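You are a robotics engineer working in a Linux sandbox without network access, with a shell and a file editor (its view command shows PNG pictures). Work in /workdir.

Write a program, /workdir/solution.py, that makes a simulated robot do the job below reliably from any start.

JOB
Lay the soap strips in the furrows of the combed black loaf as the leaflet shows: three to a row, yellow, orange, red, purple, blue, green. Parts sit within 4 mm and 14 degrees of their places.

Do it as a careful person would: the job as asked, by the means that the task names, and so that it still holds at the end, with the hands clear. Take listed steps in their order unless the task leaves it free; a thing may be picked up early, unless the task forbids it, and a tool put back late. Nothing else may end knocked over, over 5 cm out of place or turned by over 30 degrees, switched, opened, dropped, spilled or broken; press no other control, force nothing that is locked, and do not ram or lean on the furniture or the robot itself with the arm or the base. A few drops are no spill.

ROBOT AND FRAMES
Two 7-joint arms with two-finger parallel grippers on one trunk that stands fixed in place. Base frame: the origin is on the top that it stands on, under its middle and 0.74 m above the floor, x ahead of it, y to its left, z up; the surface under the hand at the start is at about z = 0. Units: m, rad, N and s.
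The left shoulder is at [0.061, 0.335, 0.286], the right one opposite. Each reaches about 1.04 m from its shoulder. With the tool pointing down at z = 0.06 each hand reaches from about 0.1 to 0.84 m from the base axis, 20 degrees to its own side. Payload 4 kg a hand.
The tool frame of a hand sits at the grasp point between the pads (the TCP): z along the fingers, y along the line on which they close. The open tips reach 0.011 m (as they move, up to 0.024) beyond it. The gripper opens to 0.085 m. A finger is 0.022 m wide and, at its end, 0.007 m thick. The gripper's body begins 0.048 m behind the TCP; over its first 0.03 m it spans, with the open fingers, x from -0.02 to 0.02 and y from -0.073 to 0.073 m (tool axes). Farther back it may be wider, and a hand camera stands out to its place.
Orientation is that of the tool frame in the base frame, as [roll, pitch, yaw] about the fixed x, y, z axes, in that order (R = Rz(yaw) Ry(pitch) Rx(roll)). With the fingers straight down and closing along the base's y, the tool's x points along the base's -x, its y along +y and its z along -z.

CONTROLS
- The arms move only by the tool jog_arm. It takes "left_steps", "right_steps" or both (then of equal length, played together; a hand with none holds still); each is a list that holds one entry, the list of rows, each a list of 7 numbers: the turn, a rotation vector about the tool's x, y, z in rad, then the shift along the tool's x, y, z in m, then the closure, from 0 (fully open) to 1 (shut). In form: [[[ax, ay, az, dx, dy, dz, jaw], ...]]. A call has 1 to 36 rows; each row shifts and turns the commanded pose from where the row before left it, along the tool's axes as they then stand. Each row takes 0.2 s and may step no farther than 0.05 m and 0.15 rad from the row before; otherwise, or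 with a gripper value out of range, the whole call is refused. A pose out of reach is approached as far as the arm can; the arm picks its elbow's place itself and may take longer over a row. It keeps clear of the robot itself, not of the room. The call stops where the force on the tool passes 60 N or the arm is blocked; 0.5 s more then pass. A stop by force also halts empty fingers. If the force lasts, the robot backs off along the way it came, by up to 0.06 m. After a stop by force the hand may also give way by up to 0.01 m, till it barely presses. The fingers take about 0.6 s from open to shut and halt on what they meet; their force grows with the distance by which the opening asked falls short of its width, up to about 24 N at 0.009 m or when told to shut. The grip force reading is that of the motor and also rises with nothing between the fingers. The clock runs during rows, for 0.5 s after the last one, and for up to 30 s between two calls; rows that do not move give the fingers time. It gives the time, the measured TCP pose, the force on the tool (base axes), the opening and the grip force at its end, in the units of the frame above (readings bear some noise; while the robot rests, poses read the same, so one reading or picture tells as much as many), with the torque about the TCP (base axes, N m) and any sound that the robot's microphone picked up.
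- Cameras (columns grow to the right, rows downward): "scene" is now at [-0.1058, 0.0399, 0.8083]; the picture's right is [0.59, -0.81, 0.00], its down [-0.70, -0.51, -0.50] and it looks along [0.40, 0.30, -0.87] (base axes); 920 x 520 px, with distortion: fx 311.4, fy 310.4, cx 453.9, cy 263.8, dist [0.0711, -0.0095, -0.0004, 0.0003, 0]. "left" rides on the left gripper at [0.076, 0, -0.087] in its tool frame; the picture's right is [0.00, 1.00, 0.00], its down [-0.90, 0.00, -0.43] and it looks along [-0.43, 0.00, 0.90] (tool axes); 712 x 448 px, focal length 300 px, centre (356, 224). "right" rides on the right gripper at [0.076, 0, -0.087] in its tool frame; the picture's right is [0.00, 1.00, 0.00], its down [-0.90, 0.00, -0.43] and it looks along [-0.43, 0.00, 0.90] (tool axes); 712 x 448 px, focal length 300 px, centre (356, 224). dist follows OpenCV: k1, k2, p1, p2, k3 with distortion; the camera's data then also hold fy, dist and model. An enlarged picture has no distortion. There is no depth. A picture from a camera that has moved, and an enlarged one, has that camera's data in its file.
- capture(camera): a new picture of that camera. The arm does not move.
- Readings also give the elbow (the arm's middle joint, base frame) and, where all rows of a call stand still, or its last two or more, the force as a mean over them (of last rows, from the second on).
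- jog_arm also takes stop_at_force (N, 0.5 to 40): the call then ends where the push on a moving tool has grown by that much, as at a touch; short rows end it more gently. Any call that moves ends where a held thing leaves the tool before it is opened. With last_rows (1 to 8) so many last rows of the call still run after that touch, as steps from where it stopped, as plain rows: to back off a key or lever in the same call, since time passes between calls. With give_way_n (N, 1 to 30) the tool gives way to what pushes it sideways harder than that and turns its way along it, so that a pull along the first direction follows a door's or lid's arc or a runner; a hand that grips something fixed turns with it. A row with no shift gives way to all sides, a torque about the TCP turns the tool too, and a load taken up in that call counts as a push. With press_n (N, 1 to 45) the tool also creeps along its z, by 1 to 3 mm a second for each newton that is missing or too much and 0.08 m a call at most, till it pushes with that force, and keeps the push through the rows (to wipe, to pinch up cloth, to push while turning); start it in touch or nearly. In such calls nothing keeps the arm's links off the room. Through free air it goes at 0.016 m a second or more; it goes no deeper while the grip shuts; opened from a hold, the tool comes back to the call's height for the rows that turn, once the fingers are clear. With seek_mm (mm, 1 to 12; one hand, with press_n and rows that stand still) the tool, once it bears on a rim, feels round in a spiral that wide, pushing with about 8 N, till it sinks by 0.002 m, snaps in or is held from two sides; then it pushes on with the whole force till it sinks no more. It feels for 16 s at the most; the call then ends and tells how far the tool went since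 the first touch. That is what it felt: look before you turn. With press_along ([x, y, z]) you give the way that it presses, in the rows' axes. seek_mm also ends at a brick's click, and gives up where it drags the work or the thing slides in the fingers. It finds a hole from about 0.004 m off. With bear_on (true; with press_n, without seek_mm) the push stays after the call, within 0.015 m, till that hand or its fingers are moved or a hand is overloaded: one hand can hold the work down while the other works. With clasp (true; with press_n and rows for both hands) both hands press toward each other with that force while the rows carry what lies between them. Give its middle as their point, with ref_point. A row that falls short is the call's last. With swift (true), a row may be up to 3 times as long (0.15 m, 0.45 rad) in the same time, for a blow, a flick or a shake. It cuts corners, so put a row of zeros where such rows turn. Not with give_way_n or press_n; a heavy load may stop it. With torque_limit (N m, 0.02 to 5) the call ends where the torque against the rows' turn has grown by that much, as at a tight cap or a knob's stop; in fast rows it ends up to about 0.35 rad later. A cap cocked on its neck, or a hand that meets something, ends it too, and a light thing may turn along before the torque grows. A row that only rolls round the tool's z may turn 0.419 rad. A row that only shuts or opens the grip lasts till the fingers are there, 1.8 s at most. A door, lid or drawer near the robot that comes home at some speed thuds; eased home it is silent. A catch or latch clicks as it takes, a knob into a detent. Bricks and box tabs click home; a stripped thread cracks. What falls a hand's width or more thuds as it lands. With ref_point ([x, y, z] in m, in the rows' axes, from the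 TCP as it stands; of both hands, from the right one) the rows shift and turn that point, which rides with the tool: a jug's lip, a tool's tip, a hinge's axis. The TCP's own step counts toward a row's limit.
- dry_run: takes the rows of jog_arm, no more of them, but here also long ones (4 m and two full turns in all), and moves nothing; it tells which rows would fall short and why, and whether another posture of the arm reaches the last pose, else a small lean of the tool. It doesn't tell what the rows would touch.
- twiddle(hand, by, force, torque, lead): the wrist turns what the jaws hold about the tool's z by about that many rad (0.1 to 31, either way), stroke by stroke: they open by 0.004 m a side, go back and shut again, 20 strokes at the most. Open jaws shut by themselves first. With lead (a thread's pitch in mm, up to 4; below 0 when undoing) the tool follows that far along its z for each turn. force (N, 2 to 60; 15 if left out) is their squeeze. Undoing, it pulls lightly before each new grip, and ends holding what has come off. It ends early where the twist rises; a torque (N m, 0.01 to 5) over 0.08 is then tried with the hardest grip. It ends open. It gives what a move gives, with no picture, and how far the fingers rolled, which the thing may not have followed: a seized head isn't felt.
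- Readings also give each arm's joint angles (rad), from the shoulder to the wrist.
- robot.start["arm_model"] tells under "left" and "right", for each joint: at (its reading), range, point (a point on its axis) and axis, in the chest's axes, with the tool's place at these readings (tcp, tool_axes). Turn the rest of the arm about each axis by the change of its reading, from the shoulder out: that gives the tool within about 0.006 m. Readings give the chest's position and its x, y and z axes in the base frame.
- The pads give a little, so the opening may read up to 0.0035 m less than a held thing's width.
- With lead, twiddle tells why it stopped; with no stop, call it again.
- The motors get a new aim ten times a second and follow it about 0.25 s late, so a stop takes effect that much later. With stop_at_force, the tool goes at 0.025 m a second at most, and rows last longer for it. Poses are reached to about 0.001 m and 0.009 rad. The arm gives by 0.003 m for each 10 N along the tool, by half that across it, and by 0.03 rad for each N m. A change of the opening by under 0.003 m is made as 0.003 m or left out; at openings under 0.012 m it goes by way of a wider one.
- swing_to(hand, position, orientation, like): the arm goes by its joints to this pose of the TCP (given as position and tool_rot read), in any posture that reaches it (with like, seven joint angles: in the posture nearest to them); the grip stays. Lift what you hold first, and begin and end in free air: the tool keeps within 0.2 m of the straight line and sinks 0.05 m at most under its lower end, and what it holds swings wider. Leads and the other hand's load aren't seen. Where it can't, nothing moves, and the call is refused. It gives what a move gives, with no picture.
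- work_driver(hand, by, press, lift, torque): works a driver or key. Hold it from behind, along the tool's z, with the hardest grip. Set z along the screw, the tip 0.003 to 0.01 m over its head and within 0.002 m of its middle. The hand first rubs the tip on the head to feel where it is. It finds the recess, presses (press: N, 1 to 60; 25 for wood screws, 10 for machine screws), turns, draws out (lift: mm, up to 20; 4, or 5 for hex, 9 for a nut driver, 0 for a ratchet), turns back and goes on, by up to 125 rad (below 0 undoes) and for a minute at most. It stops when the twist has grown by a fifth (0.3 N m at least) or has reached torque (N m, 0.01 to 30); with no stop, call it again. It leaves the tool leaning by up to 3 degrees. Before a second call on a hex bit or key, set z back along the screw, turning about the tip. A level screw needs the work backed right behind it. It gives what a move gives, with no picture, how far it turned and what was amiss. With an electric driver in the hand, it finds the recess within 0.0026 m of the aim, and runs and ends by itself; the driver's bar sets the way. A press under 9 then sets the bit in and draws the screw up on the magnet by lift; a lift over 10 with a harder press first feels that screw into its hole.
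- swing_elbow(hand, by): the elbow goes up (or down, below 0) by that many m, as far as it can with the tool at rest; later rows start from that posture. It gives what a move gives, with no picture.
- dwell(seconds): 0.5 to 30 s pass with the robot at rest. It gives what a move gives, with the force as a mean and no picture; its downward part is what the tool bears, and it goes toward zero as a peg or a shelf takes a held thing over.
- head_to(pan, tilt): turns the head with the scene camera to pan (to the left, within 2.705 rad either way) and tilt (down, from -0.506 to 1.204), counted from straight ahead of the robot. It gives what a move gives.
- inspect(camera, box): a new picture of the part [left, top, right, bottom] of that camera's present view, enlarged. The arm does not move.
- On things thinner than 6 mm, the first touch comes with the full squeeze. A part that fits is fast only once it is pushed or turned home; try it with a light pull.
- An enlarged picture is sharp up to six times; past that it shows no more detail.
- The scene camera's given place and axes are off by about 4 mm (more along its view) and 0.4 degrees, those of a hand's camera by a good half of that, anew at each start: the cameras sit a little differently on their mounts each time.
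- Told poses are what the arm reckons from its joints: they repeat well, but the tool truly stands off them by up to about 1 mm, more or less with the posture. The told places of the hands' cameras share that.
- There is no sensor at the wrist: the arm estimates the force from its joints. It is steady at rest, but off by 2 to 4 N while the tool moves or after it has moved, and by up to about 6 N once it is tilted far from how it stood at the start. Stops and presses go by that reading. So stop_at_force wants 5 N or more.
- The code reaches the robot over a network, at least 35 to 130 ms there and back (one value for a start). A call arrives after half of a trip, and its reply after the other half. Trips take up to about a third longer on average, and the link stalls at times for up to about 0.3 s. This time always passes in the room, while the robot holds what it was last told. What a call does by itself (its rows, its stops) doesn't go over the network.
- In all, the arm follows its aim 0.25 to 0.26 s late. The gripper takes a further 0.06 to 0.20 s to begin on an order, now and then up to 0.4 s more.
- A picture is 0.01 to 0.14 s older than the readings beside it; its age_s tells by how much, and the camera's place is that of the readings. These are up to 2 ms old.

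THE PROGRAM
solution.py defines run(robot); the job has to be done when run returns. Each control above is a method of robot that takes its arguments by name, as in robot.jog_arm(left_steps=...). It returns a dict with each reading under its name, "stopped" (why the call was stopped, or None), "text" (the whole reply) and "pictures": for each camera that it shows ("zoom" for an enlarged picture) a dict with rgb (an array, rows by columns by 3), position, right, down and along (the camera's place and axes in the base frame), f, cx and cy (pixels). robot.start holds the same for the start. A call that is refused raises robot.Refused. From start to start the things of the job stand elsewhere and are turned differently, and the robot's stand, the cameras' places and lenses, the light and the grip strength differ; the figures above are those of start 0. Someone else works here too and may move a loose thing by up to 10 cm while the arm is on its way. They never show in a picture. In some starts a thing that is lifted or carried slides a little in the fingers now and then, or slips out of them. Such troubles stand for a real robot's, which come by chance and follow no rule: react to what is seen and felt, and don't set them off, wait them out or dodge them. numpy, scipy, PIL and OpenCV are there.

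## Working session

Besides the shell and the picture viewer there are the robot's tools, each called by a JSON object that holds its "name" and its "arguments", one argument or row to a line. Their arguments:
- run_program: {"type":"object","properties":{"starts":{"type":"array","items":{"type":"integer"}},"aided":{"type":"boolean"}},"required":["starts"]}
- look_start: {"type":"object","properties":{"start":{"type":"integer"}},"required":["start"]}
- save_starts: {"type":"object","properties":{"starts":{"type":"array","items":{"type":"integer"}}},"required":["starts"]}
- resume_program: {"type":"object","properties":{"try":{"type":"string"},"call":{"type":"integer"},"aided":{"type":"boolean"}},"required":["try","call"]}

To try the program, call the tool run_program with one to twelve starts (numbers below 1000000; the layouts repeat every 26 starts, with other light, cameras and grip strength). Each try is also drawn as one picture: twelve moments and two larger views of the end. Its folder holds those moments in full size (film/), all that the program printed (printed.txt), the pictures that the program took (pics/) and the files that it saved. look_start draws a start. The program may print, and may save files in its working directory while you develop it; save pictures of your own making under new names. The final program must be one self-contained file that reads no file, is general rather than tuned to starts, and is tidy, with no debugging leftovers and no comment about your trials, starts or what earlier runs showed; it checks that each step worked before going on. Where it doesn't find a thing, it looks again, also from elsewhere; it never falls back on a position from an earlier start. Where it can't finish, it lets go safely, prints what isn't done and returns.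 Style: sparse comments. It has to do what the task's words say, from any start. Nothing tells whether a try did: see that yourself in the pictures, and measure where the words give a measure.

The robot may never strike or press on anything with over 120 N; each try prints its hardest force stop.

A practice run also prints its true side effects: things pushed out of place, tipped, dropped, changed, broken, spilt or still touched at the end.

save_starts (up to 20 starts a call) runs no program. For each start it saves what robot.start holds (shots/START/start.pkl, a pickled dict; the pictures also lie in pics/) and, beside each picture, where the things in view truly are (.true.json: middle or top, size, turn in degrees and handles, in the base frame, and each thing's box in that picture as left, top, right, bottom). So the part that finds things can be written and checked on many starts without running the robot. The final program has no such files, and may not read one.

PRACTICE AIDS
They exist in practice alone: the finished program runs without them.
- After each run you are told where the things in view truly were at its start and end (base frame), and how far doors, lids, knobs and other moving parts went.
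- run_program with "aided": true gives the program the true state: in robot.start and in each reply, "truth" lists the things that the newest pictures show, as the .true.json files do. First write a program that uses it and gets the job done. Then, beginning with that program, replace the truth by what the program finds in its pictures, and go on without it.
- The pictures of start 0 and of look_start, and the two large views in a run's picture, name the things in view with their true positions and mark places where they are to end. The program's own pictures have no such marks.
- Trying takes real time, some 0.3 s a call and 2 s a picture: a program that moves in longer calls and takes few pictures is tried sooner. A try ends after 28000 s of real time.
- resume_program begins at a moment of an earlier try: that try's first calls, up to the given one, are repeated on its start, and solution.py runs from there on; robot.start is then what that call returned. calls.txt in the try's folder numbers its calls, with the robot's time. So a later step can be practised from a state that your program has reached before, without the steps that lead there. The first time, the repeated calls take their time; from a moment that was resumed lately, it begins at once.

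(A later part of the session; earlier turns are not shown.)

```bash
cd /workdir && wc -l src/*.py && cat src/a_base.py src/b_vision.py
```

```text
   224 src/a_base.py
   347 src/b_vision.py
   190 src/c_arm.py
   929 src/d_job.py
   109 src/dev.py
    90 src/x_drop.py
    47 src/x_hand.py
    49 src/x_mend.py
    42 src/x_probe.py
    65 src/x_roll.py
     1 src/x_short.py
    76 src/x_turn.py
  2169 total
"""Lay 18 soap strips in the furrows of the combed loaf, three to a row, in rainbow order."""
import itertools
from contextlib import suppress
from types import SimpleNamespace

import cv2
import numpy as np
from scipy.ndimage import gaussian_filter, map_coordinates, maximum_filter1d, median_filter
from scipy.optimize import least_squares
from scipy.spatial.transform import Rotation

# Hue ranges in degrees, listed from the far furrow to the near one.
COLOURS = {'yellow': (38, 90), 'orange': (4, 28), 'red': (-25, 4),
           'purple': (238, 290), 'blue': (195, 238), 'green': (100, 170)}

LENGTH, WIDTH, HEIGHT = 0.095, 0.013, 0.0147
RIM_Z, FLOOR_Z = 0.0996, 0.0916
RIM_OUTER, RIM_INNER = (0.0518, 0.1538), (0.0445, 0.148)
FURROWS = (0.0365, 0.0222, 0.0074, -0.0074, -0.0222, -0.0365)
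SEATS = (-0.098, 0.0, 0.098)

SPAN, TIP = 0.0853, 0.0244   # widest opening; how far the tips reach past the TCP
OPEN, LOOSE = 0.026, 0.016   # openings to take and to let go of a strip
NARROW = 0.018               # opening to take one off the loaf
GRIP_Z = 0.0063              # height of the tips above a strip's underside
MARGIN = 0.004
deg = np.radians
inv = np.linalg.inv


class Trouble(Exception):
    """A step did not go as planned."""


# ---------------------------------------------------------------- geometry

def frame(x=0.0, y=0.0, z=0.0, yaw=0.0, pitch=0.0, roll=0.0):
    x, y, z, yaw, pitch, roll = np.broadcast_arrays(x, y, z, yaw, pitch, roll)
    T = np.tile(np.eye(4), (x.size, 1, 1))
    angles = np.stack([roll, pitch, yaw], -1).reshape(-1, 3)
    T[:, :3, :3] = Rotation.from_euler('xyz', angles).as_matrix()
    T[:, :3, 3] = np.stack([x, y, z], -1).reshape(-1, 3)
    return T.reshape(x.shape + (4, 4))


DOWN = np.diag([-1.0, 1.0, -1.0, 1.0])
FLIP = np.diag([-1.0, -1.0, 1.0, 1.0])


def grid(*axes):
    return [a.ravel() for a in np.meshgrid(*axes, indexing='ij')]


def apply(T, points):
    return np.asarray(points) @ T[..., :3, :3].swapaxes(-1, -2) + T[..., None, :3, 3]


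def shifted(T, by):
    T = T.copy()
    T[..., :3, 3] += by
    return T


def raised(T, by):
    return shifted(T, [0, 0, by])


def heading(T):
    return np.arctan2(T[..., 1, 0], T[..., 0, 0])


def half_turn(angle):
    return (angle + np.pi / 2) % np.pi - np.pi / 2


def apart(A, B):
    """Distance and angle between two strip poses; a strip's ends are alike."""
    return np.linalg.norm(A[:2, 3] - B[:2, 3]), abs(half_turn(heading(A) - heading(B)))


def turns(R):
    return Rotation.from_matrix(R).as_rotvec()


def line(A, B):
    turn, shift = turns(A[:3, :3].T @ B[:3, :3]), B[:3, 3] - A[:3, 3]
    count = 2 + int(max(np.linalg.norm(shift) / 0.003, np.linalg.norm(turn) / 0.012))
    t = np.linspace(0, 1, count)[:, None]
    T = shifted(np.tile(A, (count, 1, 1)), t * shift)
    T[:, :3, :3] = A[:3, :3] @ Rotation.from_rotvec(t * turn).as_matrix()
    return T


def thinned(path, step, turn):
    """Poses of a dense path, about step metres or turn radians apart."""
    shift = np.linalg.norm(np.diff(path[:, :3, 3], axis=0), axis=1)
    angle = np.linalg.norm(turns(path[:-1, :3, :3].swapaxes(1, 2) @ path[1:, :3, :3]), axis=1)
    effort = np.r_[0, np.cumsum(np.maximum(shift / step, angle / turn) + 1e-9)]
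    marks = np.linspace(0, effort[-1], 1 + int(np.ceil(effort[-1])))
    return np.unique(np.searchsorted(effort, marks).clip(0, len(path) - 1))


class Solid:
    """A box in some frame, with its surface blown up by a radius."""

    def __init__(self, T, x0, x1, y0, y1, z0, z1, radius=0.0):
        low, high = np.sort([[x0, y0, z0], [x1, y1, z1]], axis=0)
        T = T @ frame(*(low + high) / 2)
        self.R, self.centre = T[:3, :3].astype(np.float32), T[:3, 3].astype(np.float32)
        self.half, self.radius = ((high - low) / 2).astype(np.float32), radius
        self.extent = np.abs(self.R) @ self.half + radius

    def distance(self, points):
        over = np.abs((points - self.centre) @ self.R) - self.half
        out = np.maximum(over, 0)
        return np.sqrt(np.einsum('...i,...i', out, out)) - self.radius - 0.01 * ~out.any(-1)

    def blocks(self, eye, rays, pad):
        """Whether the stretches from eye to eye + ray pass through it."""
        start, rays = (eye - self.centre) @ self.R, rays @ self.R + 1e-12
        middle, half = -start / rays, (self.half + self.radius + pad) / np.abs(rays)
        return (middle - half).max(-1).clip(0) < np.minimum((middle + half).min(-1), 1)


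def capsule(a, b, radius):
    along = b - a
    T = frame(*a, np.arctan2(along[1], along[0]), -np.arctan2(along[2], np.hypot(*along[:2])))
    return Solid(T, 0, np.linalg.norm(along), 0, 0, 0, 0, radius)


def clearance(points, radii, solids, cap=0.03):
    """Least distance of each set of balls (sets, balls, 3) from the solids."""
    points = points.astype(np.float32)
    reach = np.broadcast_to(radii, points.shape[1]).astype(np.float32)
    low, high = (points - reach[:, None]).min(1) - cap, (points + reach[:, None]).max(1) + cap
    least = np.full(len(points), cap)
    for s in solids:
        near = ((low < s.centre + s.extent) & (high > s.centre - s.extent)).all(1) & (least > 0)
        if near.any():
            least[near] = np.minimum(least[near], (s.distance(points[near]) - reach).min(1))
    return least


def mould_solids(T):
    return [Solid(T, -0.058, 0.058, -0.159, 0.159, 0, 0.1, 0.002),
            Solid(T, -0.056, 0.056, -0.183, 0.183, 0.072, 0.083, 0.004),
            Solid(T, -0.033, 0.033, 0.16, 0.184, 0.09, 0.113, 0.003),
            Solid(T, -0.033, 0.033, -0.16, -0.184, 0.09, 0.113, 0.003)]


def rim_solids(T):
    return mould_solids(T)[2:] + [Solid(T, *box, 0, RIM_Z) for s in (-1, 1) for box in (
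        (s * RIM_INNER[0], s * 0.058, -0.159, 0.159), (-0.058, 0.058, s * RIM_INNER[1], s * 0.159))]


def bench_solids(T):
    """Leaflets, racks, trays and walls, in the frame of the mould's place on the bench."""
    solids = [Solid(T, *box) for box in (
        (0.135, 0.345, -0.22, 0.22, 0.066, 0.081), (0.142, 0.345, 0.205, 0.22, 0, 0.07),
        (0.142, 0.345, -0.205, -0.22, 0, 0.07), (-0.06, 0.06, -0.361, -0.41, 0, 0.016),
        (-0.078, 0.078, -0.373, -0.41, 0, 0.057), (-0.11, 0.11, -0.405, -0.52, 0, 0.058),
        (-0.17, -0.14, -0.42, -0.51, 0, 0.013), (-0.2, 0.15, -0.52, -1.2, 0, 0.085),
        (-0.215, -0.01, 0.355, 0.71, 0, 0.06), (-0.36, -0.25, 0.36, 0.75, 0, 0.07),
        (-1, 1, -1.17, -2, 0, 2), (0.34, 1, -2, 2, 0, 2))]
    for x, y, z in ((0.1445, 0, 0.08), (0.0275, 0.56, 0), (0.1445, -0.665, 0)):
        solids.append(Solid(T @ frame(x, y, z, pitch=deg(36)), 0, 0.005, -0.21, 0.21, 0, 0.33))
        solids.append(Solid(T @ frame(x, y, z), 0.1, 0.25, -0.21, 0.21, 0, 0.13))
    return solids


def strip_solid(T):
    return Solid(T, -LENGTH / 2, LENGTH / 2, -WIDTH / 2, WIDTH / 2, 0, HEIGHT)


def rectangle(half, z):
    return np.stack(grid((-half[0], half[0]), (-half[1], half[1]), z), 1)


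MAST = [Solid(frame(), 0, 0, 0, 0, 0, 0.01, 0.05),
        Solid(frame(), -0.06, 0.065, -0.03, 0.03, 0.04, 0.12),
        Solid(frame(-0.02, pitch=-0.16), 0, 0, 0, 0, 0.1, 0.8, 0.03)]
SPINE = np.c_[np.linspace(-0.041, 0.041, 12), np.zeros(12), np.full(12, HEIGHT / 2)]
SHAPE = np.array([(sx * x, sy * y, z) for sx in (-1, 1) for sy in (-1, 1) for x, y, z in (
    (0.0473, 0.0045, 0), (0.045, 0.0058, 0), (0.0475, 0.0045, 0.009), (0.045, 0.0064, 0.003),
    (0.045, 0.0064, 0.009), (0.0468, 0.003, 0.0125), (0.044, 0.0048, 0.0128), (0.043, 0.0018, HEIGHT))])


def tip_reach(opening):
    return TIP - 0.057 + np.sqrt(0.057 ** 2 - max(opening / 2 - 0.006, 0) ** 2)


def finger_sections(opening):
    """Cross-sections of one finger, from its tip back: half x, inner y, outer y, z."""
    w, tip = opening / 2, tip_reach(opening)
    return np.array([(0.009, w, w + 0.0076, tip), (0.011, w, w + 0.015, tip - 0.005),
                     (0.011, w, w + 0.017, tip - 0.034), (0.0195, w + 0.002, w + 0.029, tip - 0.045),
                     (0.0195, w / 2 + 0.004, 0.053 + 0.5 * w, tip / 2 - 0.058),
                     (0.0195, 0.007, 0.063 + 0.24 * w, -0.07), (0.0195, 0.007, 0.05, -0.09)])


def box_surface(x0, x1, y0, y1, z0, z1):
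    axes = [np.linspace(a, b, 2 + int(abs(b - a) / 0.012)) for a, b in ((x0, x1), (y0, y1), (z0, z1))]
    P = np.stack(grid(*axes), 1)
    return P[((P == P.min(0)) | (P == P.max(0))).any(1)]


CAMERA = frame(0.076, 0, -0.087, pitch=-0.444) @ frame(yaw=np.pi / 2)


def hand_balls(opening):
    """The hand and wrist as balls in the tool frame."""
    points, sections = [], finger_sections(opening)
    for a, b in zip(sections, sections[1:]):
        for x, inner, outer, z in np.linspace(a, b, 1 + int(np.ceil((a[3] - b[3]) / 0.009)), endpoint=False):
            points += [(sx * x, sy * y, z) for sx in (-1, 1) for sy in (-1, 1)
                       for y in np.linspace(inner, outer, 2 + int((outer - inner) / 0.02))]
            points += [(0, sy * outer, z) for sy in (-1, 1)]
    points = np.vstack([points, apply(CAMERA, box_surface(-0.022, 0.022, -0.021, 0.021, -0.025, 0))])
    balls = [(0, 0, z, 0.04 if z > -0.14 else 0.046) for z in np.arange(-0.112, -0.3, -0.02)]
    balls += [(0, 0, -0.31, 0.062)] + [(0.07, y, -0.152, 0.018) for y in (-0.03, -0.01, 0.01, 0.03)]
    balls += [(-0.045, y, z, 0.017) for y in (-0.005, 0.005) for z in (-0.1, -0.11)]
    balls = np.vstack([np.c_[points, np.zeros(len(points))], balls])
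    return balls[:, :3], balls[:, 3]


# ---------------------------------------------------------------- pictures

def correction(mount):
    return frame(*mount[:3], *mount[3:6])


def camera_pose(picture):
    T = frame(*picture['position'])
    T[:3, :3] = Rotation.from_matrix(np.array([picture[k] for k in ('right', 'down', 'along')]).T).as_matrix()
    return T


class View:
    """A picture with its camera. A hand camera's told place is corrected by mount."""

    def __init__(self, picture, tool=np.eye(4), mount=np.zeros(6), opening=None):
        self.rgb = np.asarray(picture['rgb']).astype(np.float32)
        self.height, self.width = self.rgb.shape[:2]
        self.focal = np.array([picture['f'], picture.get('fy', picture['f'])])
        self.middle = np.array([picture['cx'], picture['cy']]) - 0.5
        self.dist = picture.get('dist')
        self.tool, self.on_tool = tool, inv(tool) @ camera_pose(picture)
        self.remount(mount)
        self.hand = np.zeros((self.height, self.width), np.uint8)
        if opening is not None:
            self.draw_hand(opening)

    def remount(self, mount):
        self.T = self.tool @ CAMERA @ correction(mount) @ inv(CAMERA) @ self.on_tool
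        self.eye = self.T[:3, 3]

    def project(self, points):
        local = (points - self.eye) @ self.T[:3, :3]
        flat = local[..., :2] / np.maximum(local[..., 2:], 1e-3)
        if self.dist is not None:
            r2 = (flat ** 2).sum(-1, keepdims=True).clip(0, 4)
            flat = flat * (1 + self.dist[0] * r2 + self.dist[1] * r2 ** 2 + self.dist[4] * r2 ** 3)
        return flat * self.focal + self.middle

    def on_plane(self, pixels, z):
        flat = (pixels - self.middle) / self.focal
        rays = np.concatenate([flat, np.ones_like(flat[..., :1])], -1) @ self.T[:3, :3].T
        return self.eye + rays * (self.eye[2] - z) / np.maximum(-rays[..., 2:], 0.02)

    def sample(self, image, pose, xs, ys, z):
        """An image's values over a grid in a frame, one row for each x."""
        x, y = np.meshgrid(xs, ys, indexing='ij')
        pixels = self.project(apply(pose, np.stack([x, y, np.full_like(x, z)], -1)))
        return map_coordinates(image.astype(np.float32), pixels[..., ::-1].transpose(2, 0, 1), order=1)

    def silhouette(self, points, grow=0):
        mask = np.zeros_like(self.hand)
        corners = np.round(self.project(points).clip(-3000, 3000)).astype(np.int32)
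        cv2.fillConvexPoly(mask, cv2.convexHull(corners), 1)
        return cv2.dilate(mask, np.ones((2 * grow + 1,) * 2, np.uint8)) > 0

    def draw_hand(self, opening):
        sections = finger_sections(opening)[:-1]
        for a, b, side in zip([*sections[:-1]] * 2, [*sections[1:]] * 2, np.repeat((-1, 1), 5)):
            corners = [(sx * s[0], side * y, s[3]) for s in (a, b) for sx in (-1, 1) for y in s[1:3]]
            self.hand |= self.silhouette(apply(self.tool, corners), 4)
        self.hand |= self.silhouette(apply(self.tool, rectangle((0.02, 0.07), (-0.05, -0.08))), 4)

    def shows(self, points, solids=(), border=6):
        u, v = np.round(self.project(points).clip(-1, 5000)).astype(int).T
        inside = (u >= border) & (u < self.width - border) & (v >= border) & (v < self.height - border)
        inside[inside] = self.hand[v[inside], u[inside]] == 0
        for s in solids:
            inside &= ~s.blocks(self.eye, points - self.eye, 0.001)
        return inside

    def hidden(self, solids, z):
        """Pixels where the plane at height z is covered by the hand or a solid."""
        u, v = np.meshgrid(np.arange(0.5, self.width, 2), np.arange(0.5, self.height, 2))
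        rays = (self.on_plane(np.stack([u, v], -1), z) - self.eye).astype(np.float32)
        mask = np.linalg.norm(rays, axis=-1) > 0.75
        for s in solids:
            mask[~mask] = s.blocks(self.eye, rays[~mask], 0.003)
        mask = cv2.resize(mask.astype(np.uint8), (self.width, self.height), interpolation=cv2.INTER_NEAREST)
        mask[[0, -1]] = mask[:, [0, -1]] = 1
        return (mask | self.hand) > 0

    def cast(self):
        """The colour of grey things in this picture."""
        pixels = self.rgb[::4, ::4].reshape(-1, 3)
        top, low = pixels.max(1), pixels.min(1)
        grey = pixels[(top > 70) & (top < 235) & (top - low < 0.3 * top)]
        return np.median(grey / grey.mean(1, keepdims=True), 0) if len(grey) > 200 else np.ones(3)

    def balance(self, cast):
        hsv = cv2.cvtColor((self.rgb / cast).astype(np.float32), cv2.COLOR_RGB2HSV)
        self.hue, self.value = (hsv[..., 0] + 40) % 360 - 40, hsv[..., 2]
        self.saturation = np.minimum(hsv[..., 1], cv2.cvtColor(self.rgb, cv2.COLOR_RGB2HSV)[..., 1] + 0.03)

    def mask(self, colour=None):
        low, high = COLOURS.get(colour, (-40, 320))
        mask = (self.hue > low - 5) & (self.hue < high + 5) & (self.saturation > 0.27)
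        mask &= self.saturation * self.value > 14
        return cv2.medianBlur(mask.astype(np.uint8), 3) > 0

    def glazed(self, colour):
        """The mask with the highlights inside it filled."""
        mask, size = self.mask(colour), 1 + 2 * int(0.003 * self.focal[0] / (self.eye[2] - RIM_Z))
        closed = cv2.morphologyEx(mask.astype(np.uint8), cv2.MORPH_CLOSE, np.ones((size, size))) > 0
        return mask | closed & (self.value > 150) & (self.saturation < 0.4)

    def chroma(self, colour):
        return self.mask(colour) * self.saturation * self.value


def spot_mould(view, centre, reach, yaws):
    """Best match of a crimson ring round something that is not bare bench: score, pose."""
    step = 0.002
    xs, ys = (np.arange(c - r - 0.17, c + r + 0.17, step) for c, r in zip(centre, reach))
    points = np.stack([*np.meshgrid(xs, ys, indexing='ij'), np.full((len(xs), len(ys)), RIM_Z)], -1)
    u, v = view.project(points).astype(np.float32).transpose(2, 0, 1)
    top = cv2.remap(view.rgb / view.cast().astype(np.float32), u, v, cv2.INTER_LINEAR) + 4
    r, g, b = top.transpose(2, 0, 1)
    known = top.max(2) > 4.5
    crimson = (np.clip(((r - g) / r - 0.25) / 0.25, 0, 1) * (b > 0.9 * g)).astype(np.float32)
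    filling = (known & (crimson < 0.3) & ((top.max(2) < 90) | (top.min(2) < 0.6 * top.max(2)))).astype(np.float32)
    x, y = np.meshgrid(*[np.arange(-85, 86) * step] * 2, indexing='ij')
    best = (-np.inf, None)
    for yaw in yaws:
        a, c = np.abs(x * np.cos(yaw) + y * np.sin(yaw)), np.abs(y * np.cos(yaw) - x * np.sin(yaw))
        beyond = np.maximum(a - RIM_OUTER[0], c - RIM_OUTER[1])
        ring, inside, outside = (m / m.sum() for m in (
            (beyond < 0) & (beyond > -0.007), beyond < -0.012, (beyond > 0.001) & (beyond < 0.006)))
        score = cv2.filter2D(crimson, -1, ring - inside - 0.5 * outside) + cv2.filter2D(filling, -1, inside)
        score = score[85:-85, 85:-85]
        i, j = np.unravel_index(score.argmax(), score.shape)
        if score[i, j] > best[0]:
            best = (score[i, j], frame(xs[i + 85], ys[j + 85], yaw=yaw))
    return best


def rim_samples():
    points, normals = [], []
    for (a, b), outward in ((RIM_OUTER, 1), (RIM_INNER, -1)):
        for s in (-1, 1):
            points += [(s * a, y, RIM_Z) for y in np.linspace(-0.14, 0.14, 60)]
            points += [(x, s * b, RIM_Z) for x in np.linspace(-0.038, 0.038, 30)]
            normals += [(s * outward, 0, 0)] * 60 + [(0, s * outward, 0)] * 30
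    return np.array(points), np.array(normals, float)


RIM_POINTS, RIM_NORMALS = rim_samples()


def rim_edges(view, mould, window):
    """Look for the rim's edges where they stand free against what lies below."""
    points, normals = apply(mould, RIM_POINTS), RIM_NORMALS @ mould[:3, :3].T
    sight = view.eye - points
    which = np.flatnonzero(view.shows(points, border=10) & ((sight * normals).sum(1) < 0)
                           & (np.linalg.norm(sight, axis=1) < 2.2 * sight[:, 2]))
    points, normals = points[which], normals[which]
    pixels = view.project(points)
    along = view.project(points + 0.001 * np.cross([0, 0, 1], normals)) - pixels
    across = along[:, ::-1] * [1, -1] / np.linalg.norm(along, axis=1, keepdims=True)
    span = ((view.project(points + window * normals) - pixels) * across).sum(1, keepdims=True)
    across, span = across * np.sign(span), np.maximum(np.abs(span), 2.5)
    trial = pixels[:, None] + (span * np.linspace(-1, 1, 81))[..., None] * across[:, None]
    redness = cv2.GaussianBlur(view.rgb[..., 0] - view.rgb[..., 1], (0, 0), 0.7)
    inner, outer = (map_coordinates(redness, (trial + k * across[:, None])[..., ::-1].transpose(2, 0, 1), order=1)
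                    for k in (-1, 1))
    drop = inner - outer
    at = drop.argmax(1)
    found = (drop.max(1, initial=0) > 12) & (at > 0) & (at < 80)
    return SimpleNamespace(points=RIM_POINTS[which][found], pixels=trial[np.arange(len(at)), at][found],
                           across=across[found], expected=which, found=which[found])


def fit_rim(views, mould, mount=None, windows=(0.005, 0.002)):
    """Refine the mould's pose, and the camera's mount if given, on the rim's edges.

    Returns the pose, the mount, and for the long sides and the ends: how many edge points should show,
    and the share of them that agree.
    """
    x = np.zeros(3) if mount is None else np.r_[0, 0, 0, mount]
    spread = np.array([0.01, 0.01, 0.03] + [0.003] * 3 + [0.004] * 3)[:len(x)]

    def placed(x):
        for view in views if mount is not None else ():
            view.remount(x[3:])
        return mould @ frame(x[0], x[1], yaw=x[2])

    def misses(x):
        pose = placed(x)
        return np.concatenate([((v.project(apply(pose, e.points)) - e.pixels) * e.across).sum(1)
                               for v, e in zip(views, edges)] + [x / spread])

    for window in windows:
        pose = placed(x)
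        edges = [rim_edges(view, pose, window) for view in views]
        x = least_squares(misses, x, loss='cauchy', f_scale=0.6, x_scale=1e-3).x
    agreeing = np.concatenate([e.found for e in edges])[np.abs(misses(x)[:-len(x)]) < 1.3]
    expected, agree = (np.abs(RIM_NORMALS[i, :2]).sum(0) for i in (np.concatenate([e.expected for e in edges]), agreeing))
    return placed(x), x[3:], expected, agree / np.maximum(expected, 1)


class Outline:
    """The extremes of a mask in many directions; those that touch hidden pixels are only bounds."""

    def __init__(self, view, mask, hidden, pose):
        self.view, self.mask, self.hidden = view, mask, hidden
        edge = np.vstack(cv2.findContours(mask.astype(np.uint8), cv2.RETR_EXTERNAL, cv2.CHAIN_APPROX_NONE)[0])[:, 0]
        cut = cv2.dilate(hidden.astype(np.uint8), np.ones((5, 5), np.uint8))[edge[:, 1], edge[:, 0]] > 0
        ends = view.project(apply(pose, SPINE[[0, -1]]))
        angles = np.arctan2(*(ends[1] - ends[0])[::-1]) + deg(
            np.add.outer((0, 180), (-12, 0, 12, 30, 55, 75, 84, 90, 96, 105, 125, 150)).ravel())
        self.ways = np.stack([np.cos(angles), np.sin(angles)])
        extent = edge @ self.ways
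        self.bound = extent[cut].max(0, initial=-np.inf) > extent.max(0) - 1
        self.extent = extent.max(0) + 0.5
        self.scale = np.linalg.norm(pose[:3, 3] - view.eye) / view.focal[0]

    def misses(self, pose, grow):
        over = ((self.view.project(apply(pose, SHAPE)) @ self.ways).max(0) + grow - self.extent) * self.scale
        return np.where(self.bound, np.minimum(over, 0), over)


def fit_strip(outlines, start):
    """Fit a strip to its outlines: level at the given height from one, freely from several."""
    prior = np.array([0.0006, 0.003, 0.003, 0.003, 0.003, 0.0003])[:4 if len(outlines) == 1 else 6]

    def placed(x):
        _, along, across, yaw, z, pitch = np.r_[x, 0, 0][:6]
        return start @ frame(along, across, z, yaw, pitch)

    def misses(x):
        return np.concatenate([o.misses(placed(x), x[0]) for o in outlines] + [x * prior])

    fit = least_squares(misses, 0 * prior, loss='soft_l1', f_scale=0.001,
                        x_scale=(1, 1e-3, 1e-3, 0.02, 1e-3, 0.02)[:len(prior)])
    pose, first = placed(fit.x), outlines[0]
    model = first.view.silhouette(apply(pose, SHAPE))
    shown = (model & ~first.hidden).sum()
    error = np.sqrt((fit.fun[:-len(prior)] ** 2).sum() / max(sum((~o.bound).sum() for o in outlines), 1))
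    return SimpleNamespace(pose=pose, error=error, scale=first.scale, ends=(~first.bound[[1, 13]]).sum(),
                           shown=shown / max(model.sum(), 1), filled=(model & first.mask).sum() / max(shown, 1))


def strip_ends(view, colour, pose):
    """How far a strip's two ends stand off along its axis, the +x end first; nan where none shows."""
    chroma, pixels = view.chroma(colour), view.project(apply(pose, SHAPE))
    axis = np.diff(view.project(apply(pose, SPINE[[0, -1]])), axis=0)[0]
    steps, offsets = np.arange(-0.018, 0.02, 0.0002), []
    for sign in (1, -1):
        x, _, z = SHAPE[np.argmax(sign * pixels @ axis)]
        # the colour fades a millimetre short of the rounded end
        band = view.sample(chroma, pose, x + sign * (steps - 0.001), np.linspace(-0.0055, 0.0055, 15), z)
        profile = np.percentile(band, 80, axis=1)
        inside = profile > np.maximum(0.55 * maximum_filter1d(profile, 21, origin=10), 4)
        offsets.append(sign * min(steps[:-1][inside[:-1] & ~inside[1:]], key=abs, default=np.nan))
    return np.array(offsets)


def slide(view, colour, pose):
    """How far a strip lies along its axis from this pose; nan if its ends do not tell."""
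    ends = strip_ends(view, colour, pose)
    if abs(ends[0] - ends[1]) < 0.003:
        return ends.mean()
    return 0.0 if (abs(ends) < 0.002).any() else np.nan


def covers(view, colour, pose):
    band = view.sample(view.glazed(colour), pose, np.linspace(-0.04, 0.04, 41), np.linspace(-0.004, 0.004, 9), 0.011)
    return band.mean() > 0.55


def posture(view, colour, pose):
    """Which way up a strip lies, from an enlarged picture taken from above.

    Its top is lumpy and its underside flat. So when it leans or lies on its side it looks wider,
    with one wavy and one straight edge, and upside down its upper face is not dappled.
    """
    xs, ys = np.arange(-0.04, 0.04, 0.00025), np.arange(-0.013, 0.013, 0.0001)
    chroma = view.sample(view.chroma(colour), pose, xs, ys, HEIGHT / 2)
    inside = chroma > 0.35 * median_filter(np.percentile(chroma[:, abs(ys) < 0.005], 75, axis=1), 21)[:, None]
    inside = cv2.morphologyEx(inside.astype(np.uint8), cv2.MORPH_OPEN, np.ones((5, 5)))
    edges = np.array([gaussian_filter(median_filter(ys[::s][inside[:, ::s].argmax(1)], 9), 3) for s in (1, -1)])
    waves = np.array([np.abs(e - np.polyval(np.polyfit(xs, e, 1), xs)).mean() for e in edges]) + 1e-6
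    face = np.log(30 + view.sample(view.rgb.min(2), pose, xs, np.arange(-0.004, 0.004, 0.00025), 0.013))
    dapple = np.percentile(np.abs(gaussian_filter(face, (3, 8)) - gaussian_filter(face, 8)), 75)
    lopsided, width = waves.max() / waves.min(), np.median(edges[1] - edges[0])
    rolled = lopsided > 2.8 or lopsided > 1.6 and width > 0.0127
    return SimpleNamespace(rolled=rolled, upright=not rolled and dapple > 0.023, on_side=lopsided > 2.8,
                           aside=edges.mean(), top=np.sign(waves[1] - waves[0] + 1e-9) * pose[:3, 1], raw=(width, lopsided, dapple))


def blobs(view, colour, mask):
    joined = cv2.morphologyEx(mask.astype(np.uint8), cv2.MORPH_CLOSE, np.ones((3, 3), np.uint8))
    _, labels, stats, _ = cv2.connectedComponentsWithStats(joined)
    low, high = COLOURS[colour]
    for label in np.flatnonzero(stats[1:, cv2.CC_STAT_AREA] > 40) + 1:
        blob = (labels == label) & mask
        if low < np.median(view.hue[blob]) <= high:
            yield blob


def footprint(view, blob, z):
    """Rough pose, length and width of what a blob shows, if that lies at height z."""
    flat = view.on_plane(np.argwhere(blob)[:, ::-1].astype(float), z + HEIGHT / 2)[:, :2]
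    middle, sides, angle = cv2.minAreaRect(flat.astype(np.float32) * 1000)
    yaw = deg(angle if sides[0] > sides[1] else angle + 90)
    return frame(middle[0] / 1000, middle[1] / 1000, z, yaw), max(sides) / 1000, min(sides) / 1000


def find_strips(view, hidden, tumbled=()):
    """Strips on the bench. Those of the tumbled colours may lean on something, and so fit less well."""
    found, coloured = [], view.mask()
    for colour in COLOURS:
        mask = view.mask(colour)
        covered = hidden | (cv2.morphologyEx((coloured & ~mask).astype(np.uint8), cv2.MORPH_OPEN, np.ones((5, 5))) > 0)
        for blob in blobs(view, colour, mask & ~hidden):
            rough, length, width = footprint(view, blob, 0)
            if not (0.028 < length < 0.135 and 0.006 < width < 0.045):
                continue
            fit = fit_strip([Outline(view, blob, covered, rough)], rough)
            if fit.error < (0.0025 if colour in tumbled else 0.0012) + 1.2 * fit.scale and fit.filled > 0.5 and fit.ends:
                fit.colour, fit.whole = colour, fit.ends == 2 and fit.shown > 0.85
                found.append(fit)
    return found


def find_astray(views, colour, mould, seats):
    """The pose of a strip that lies on the loaf or its rim, apart from those in the given seats."""
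    outlines, rough = [], None
    for view in views:
        hidden = view.hand > 0
        for seat in seats:
            hidden |= view.silhouette(apply(seat, SHAPE), 2)
        for z in (FLOOR_Z, RIM_Z) if colour == 'red' else ():   # the mould is nearly red too
            hidden |= ~view.silhouette(apply(mould, rectangle(np.subtract(RIM_INNER, 0.0015), z)))
        mask = view.glazed(colour) & ~hidden & view.silhouette(apply(mould, rectangle((0.09, 0.19), (0.09, 0.12))))
        loaf = view.silhouette(apply(mould, rectangle(RIM_OUTER, (RIM_Z, 0.115))))
        speck = 1 + 2 * int(0.0028 * view.focal[0] / (view.eye[2] - RIM_Z))
        mask = cv2.morphologyEx(cv2.morphologyEx(mask.astype(np.uint8), cv2.MORPH_CLOSE, np.ones((3, 3))),
                                cv2.MORPH_OPEN, np.ones((speck, speck))) > 0
        blob = max(blobs(view, colour, mask), key=lambda blob: (blob & loaf).sum(), default=mask & False)
        if not (blob & loaf).any() or footprint(view, blob, RIM_Z)[1] < 0.028:
            return None
        rough = footprint(view, blob, FLOOR_Z + 0.004)[0] if rough is None else rough
        outlines.append(Outline(view, blob, hidden, rough))
    fit = fit_strip(outlines, rough)
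    return fit.pose if fit.pose[2, 3] > 0.07 and fit.error < 0.006 else None
```

```bash
cd /workdir && cat src/c_arm.py
```

```text
# ---------------------------------------------------------------- arms

class Arm:
    def __init__(self, robot, side):
        self.robot, self.side = robot, side
        start, model = robot.start, robot.start['arm_model'][side]
        chest = np.eye(4)
        chest[:3] = np.array([*start['chest axes'], start['chest position']]).T
        self.zero, self.pivots = np.array(model['at']), apply(chest, model['point'])
        axes = np.array(model['axis']) @ chest[:3, :3].T
        self.axes = axes / np.linalg.norm(axes, axis=1, keepdims=True)
        self.tool = np.eye(4)
        self.tool[:3, :3] = Rotation.from_matrix(chest[:3, :3] @ np.array(model['tool_axes']).T).as_matrix()
        self.tool[:3, 3] = apply(chest, [model['tcp']])[0]
        self.base = self.pivots[0, :2]
        self.column = Solid(frame(*self.base), 0, 0, 0, 0, 0, 0.29, 0.048)
        self.read(start)
        self.camera = inv(self.pose) @ camera_pose(start['pictures'][side])
        self.opening = min(self.width, SPAN)
        self.mount, self.cast, self.calibrated = np.zeros(6), None, False
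        self.parked, self.held, self.load = False, None, None
        self.asides = []   # where the camera has seen held strips, across the fingers

    def read(self, reply):
        self.pose = frame(*reply[self.side + '_position'], *reply[self.side + '_tool_rot'][::-1])
        self.q = np.array(reply[self.side + '_joint angles'])
        self.width = reply[self.side + '_grip_width']
        return reply

    def forward(self, q):
        """Tool poses, joint points and joint axes for rows of joint angles."""
        R, t = np.tile(np.eye(3), (len(q), 1, 1)), np.zeros((len(q), 3))
        points, axes = [], []
        for pivot, axis, angle in zip(self.pivots, self.axes, (q - self.zero).T[..., None, None]):
            points.append(R @ pivot + t)
            axes.append(R @ axis)
            K = np.cross(np.eye(3), axis)
            R = R @ (np.eye(3) + np.sin(angle) * K + (1 - np.cos(angle)) * K @ K)
            t = points[-1] - R @ pivot
        T = np.tile(np.eye(4), (len(q), 1, 1))
        T[:, :3, :3], T[:, :3, 3] = R, t
        return T @ self.tool, np.stack(points, 1), np.stack(axes, 1)

    def solve(self, poses, seed=None, slack=0.0):
        """Elbow-up joint angles for the poses, and whether they keep off the limits."""
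        if seed is None:
            wrist = poses[:, :2, 3] - 0.31 * poses[:, :2, 2] - self.base
            q = np.tile([0, 0.5, 0, 1.5, 0, 1.1, 0], (len(poses), 1))
            q[:, 0] = np.arctan2(wrist[:, 1], wrist[:, 0]) * self.axes[0, 2]
        else:
            q = np.array(np.broadcast_to(seed, (len(poses), 7)))
        free, miss = [0, 1, 3, 4, 5, 6], np.ones(len(poses))
        for _ in range(20):
            rest = np.flatnonzero(miss > 1e-4)
            if not len(rest):
                break
            T, points, axes = self.forward(q[rest])
            error = np.c_[poses[rest, :3, 3] - T[:, :3, 3],
                          0.3 * turns(poses[rest, :3, :3] @ T[:, :3, :3].swapaxes(1, 2))]
            J = np.concatenate([np.cross(axes, T[:, None, :3, 3] - points), 0.3 * axes], 2)[:, free]
            step = np.linalg.solve(J @ J.swapaxes(1, 2) + 1e-5 * np.eye(6), J @ error[..., None])[..., 0]
            q[np.ix_(rest, free)] += step / np.maximum(1, np.abs(step).max(1, keepdims=True) / 0.6)
            miss[rest] = np.linalg.norm(error, axis=1)
        if seed is None:
            q = (q + np.pi) % (2 * np.pi) - np.pi
        return q, (miss < 1e-3) & ((q + slack > (-2.7, -1, -1, 0.35, -2.0, 0.2, -3.4))
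                                   & (q - slack < (2.7, 1.7, 1, 2.47, 2.0, 1.98, 3.4))).all(1)

    def room(self, poses, solids, opening, load=None, q=None):
        """Clearance of the hand, of a strip in it, and, given joint angles, of the links."""
        points, radii = hand_balls(opening)
        if load is not None:
            points, radii = np.vstack([points, apply(load, SPINE)]), np.r_[radii, np.full(len(SPINE), WIDTH / 2)]
        placed = apply(poses, points)
        least = clearance(placed, radii, solids)
        least[(placed[..., 2] - 1.3 * radii * (radii > WIDTH)).min(1) < 0.0015] = -0.01
        if q is not None:
            least = np.minimum(least, clearance(self.links(q)[:, 2:], 0.052, solids))
        return least

    def links(self, q):
        """Points along the upper arm and the forearm."""
        joints = self.forward(q)[1]
        return np.stack([joints[:, a] + t * (joints[:, b] - joints[:, a])
                         for a, b, ts in ((1, 3, (0, 0.3, 0.6, 0.8)), (3, 5, np.linspace(0, 1, 7))) for t in ts], 1)

    def body(self, radius=0.055):
        shoulder, elbow, wrist = self.forward(self.q[None])[1][0, [1, 3, 5]]
        return [capsule(shoulder, elbow, radius), capsule(elbow, wrist, radius),
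                capsule(wrist, apply(self.pose, [(0, 0, -0.11)])[0], radius),
                Solid(self.pose, -0.025, 0.1, -0.065, 0.065, -0.18, -0.05),
                Solid(self.pose, -0.05, 0.05, -0.03, 0.03, -0.05, 0.03)]

    def effort(self, q, start=None):
        return (np.abs(q - (self.q if start is None else start)) * (1.5, 1.5, 0, 1, 1, 1, 1)).max(-1)

    def swing(self, q0, q1):
        q = np.linspace(q0, q1, 2 + int(np.abs(q1 - q0).max() / 0.006))
        return self.forward(q)[0], q

    def route(self, goal, q_goal, solids):
        """Legs of a free way to the goal: straight up, round by the joints, straight down."""
        opening = max(self.opening, self.width)
        ends = self.room(np.stack([self.pose, goal]), solids, opening, self.held).min()
        inward = np.r_[self.base - self.pose[:2, 3], 0]
        for height, back, tuck in ((0, 0, 0), (0.17, 0, 0), (0.21, 0, 0), (0.19, 0.2, 0), (0.27, 0, 0), (0.27, 0.3, 0),
                                   (0.27, 0, 1), (0.36, 0, 0), (0.36, 0.3, 1), (0.36, 0, 1)):
            a, b = (raised(T, max(0, height - T[2, 3])) for T in (self.pose, goal))
            a = shifted(a, back * inward)
            (qa, qb), solved = self.solve(np.stack([a, b]), np.stack([self.q, q_goal]), np.inf)
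            tucked = [np.array([q[0], 0.15, 0, 1.9, 0, 1.09, q[6]]) for q in (qa, qb)] * tuck
            stops = [qa, *tucked, qb]
            path, q = (np.concatenate(part) for part in zip(*map(self.swing, stops, stops[1:])))
            t = np.linspace(0, 1, len(path))[:, None]
            path = shifted(path, (1 - t) * (a - path[0])[:3, 3] + t * (b - path[-1])[:3, 3])
            path[0], path[-1] = a, b
            some = thinned(path, 0.012, 0.08)
            if not solved.all() or self.room(path[some], solids, opening, self.held, q[some]).min() < 0.018:
                continue
            legs = [line(self.pose, a), path, line(b, goal)]
            if min(self.room(leg[::3], solids, opening, self.held).min() for leg in legs[::2]) >= min(ends - 0.002, 0.006):
                yield [leg for leg in legs if leg is path or len(leg) > 2]

    def rows(self, legs, step, turn):
        jaw = float(np.clip(1 - self.opening / SPAN, 0, 1))
        rows, last = [], self.pose
        for leg in legs:
            for pose in leg[thinned(leg, step, turn)[1:]]:
                change, last = inv(last) @ pose, pose
                rows.append([*map(float, turns(change[:3, :3])), *map(float, change[:3, 3]), jaw])
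            rows.append([0.0] * 6 + [jaw])
        return rows

    def can(self, legs):
        for coarse in (1, 1.5, 2, 3, 5, 8):
            rows = self.rows(legs, 0.04 * coarse, 0.125 * coarse)
            if len(rows) <= 36:
                try:
                    return 'fall short' not in self.robot.dry_run(**{self.side + '_steps': [rows]})['text']
                except self.robot.Refused:
                    break
        return False

    def jog(self, rows, **options):
        self.parked = False
        for i in range(0, len(rows), 36):
            reply = self.read(self.robot.jog_arm(**{self.side + '_steps': [rows[i:i + 36]]}, **options))
            if reply['stopped']:
                raise Trouble(f'{self.side} arm {reply["stopped"]}')
            if self.held is not None and self.width < 0.006:
                raise Trouble(f'the strip has slipped from the {self.side} hand')

    def follow(self, legs, step=0.04, **options):
        self.jog(self.rows(legs, step, 0.125), **options)
        if np.linalg.norm((self.pose - legs[-1][-1])[:3, 3]) > 0.004:
            self.grip(self.opening)
        if np.linalg.norm((self.pose - legs[-1][-1])[:3, 3]) > 0.008:
            raise Trouble(f'{self.side} arm fell short')

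    def move(self, goal, step=0.025, **options):
        self.follow([line(self.pose, goal)], step, **options)

    def settle(self, goal, within=0.0006):
        for _ in range(3):
            if np.abs((self.pose - goal)[:3, 3]).max() < within:
                break
            self.move(goal)

    def grip(self, opening):
        self.opening = opening
        self.jog(self.rows([self.pose[None]] * 2, 1, 1))

    def close_up(self, view, points):
        pixels = view.project(points)
        size = (view.width, view.height)
        return self.view([*(pixels.min(0) - 8).clip(0, size), *(pixels.max(0) + 8).clip(0, size)])

    def view(self, box=None):
        if box is None:
            picture = self.robot.capture(camera=self.side)['pictures'][self.side]
            self.pose = camera_pose(picture) @ inv(self.camera)
        else:
            picture = self.robot.inspect(camera=self.side, box=[int(b) for b in box])['pictures']['zoom']
        view = View(picture, self.pose, self.mount, self.width)
        if self.cast is None:
            self.cast = view.cast()
        view.balance(self.cast)
        return view
```

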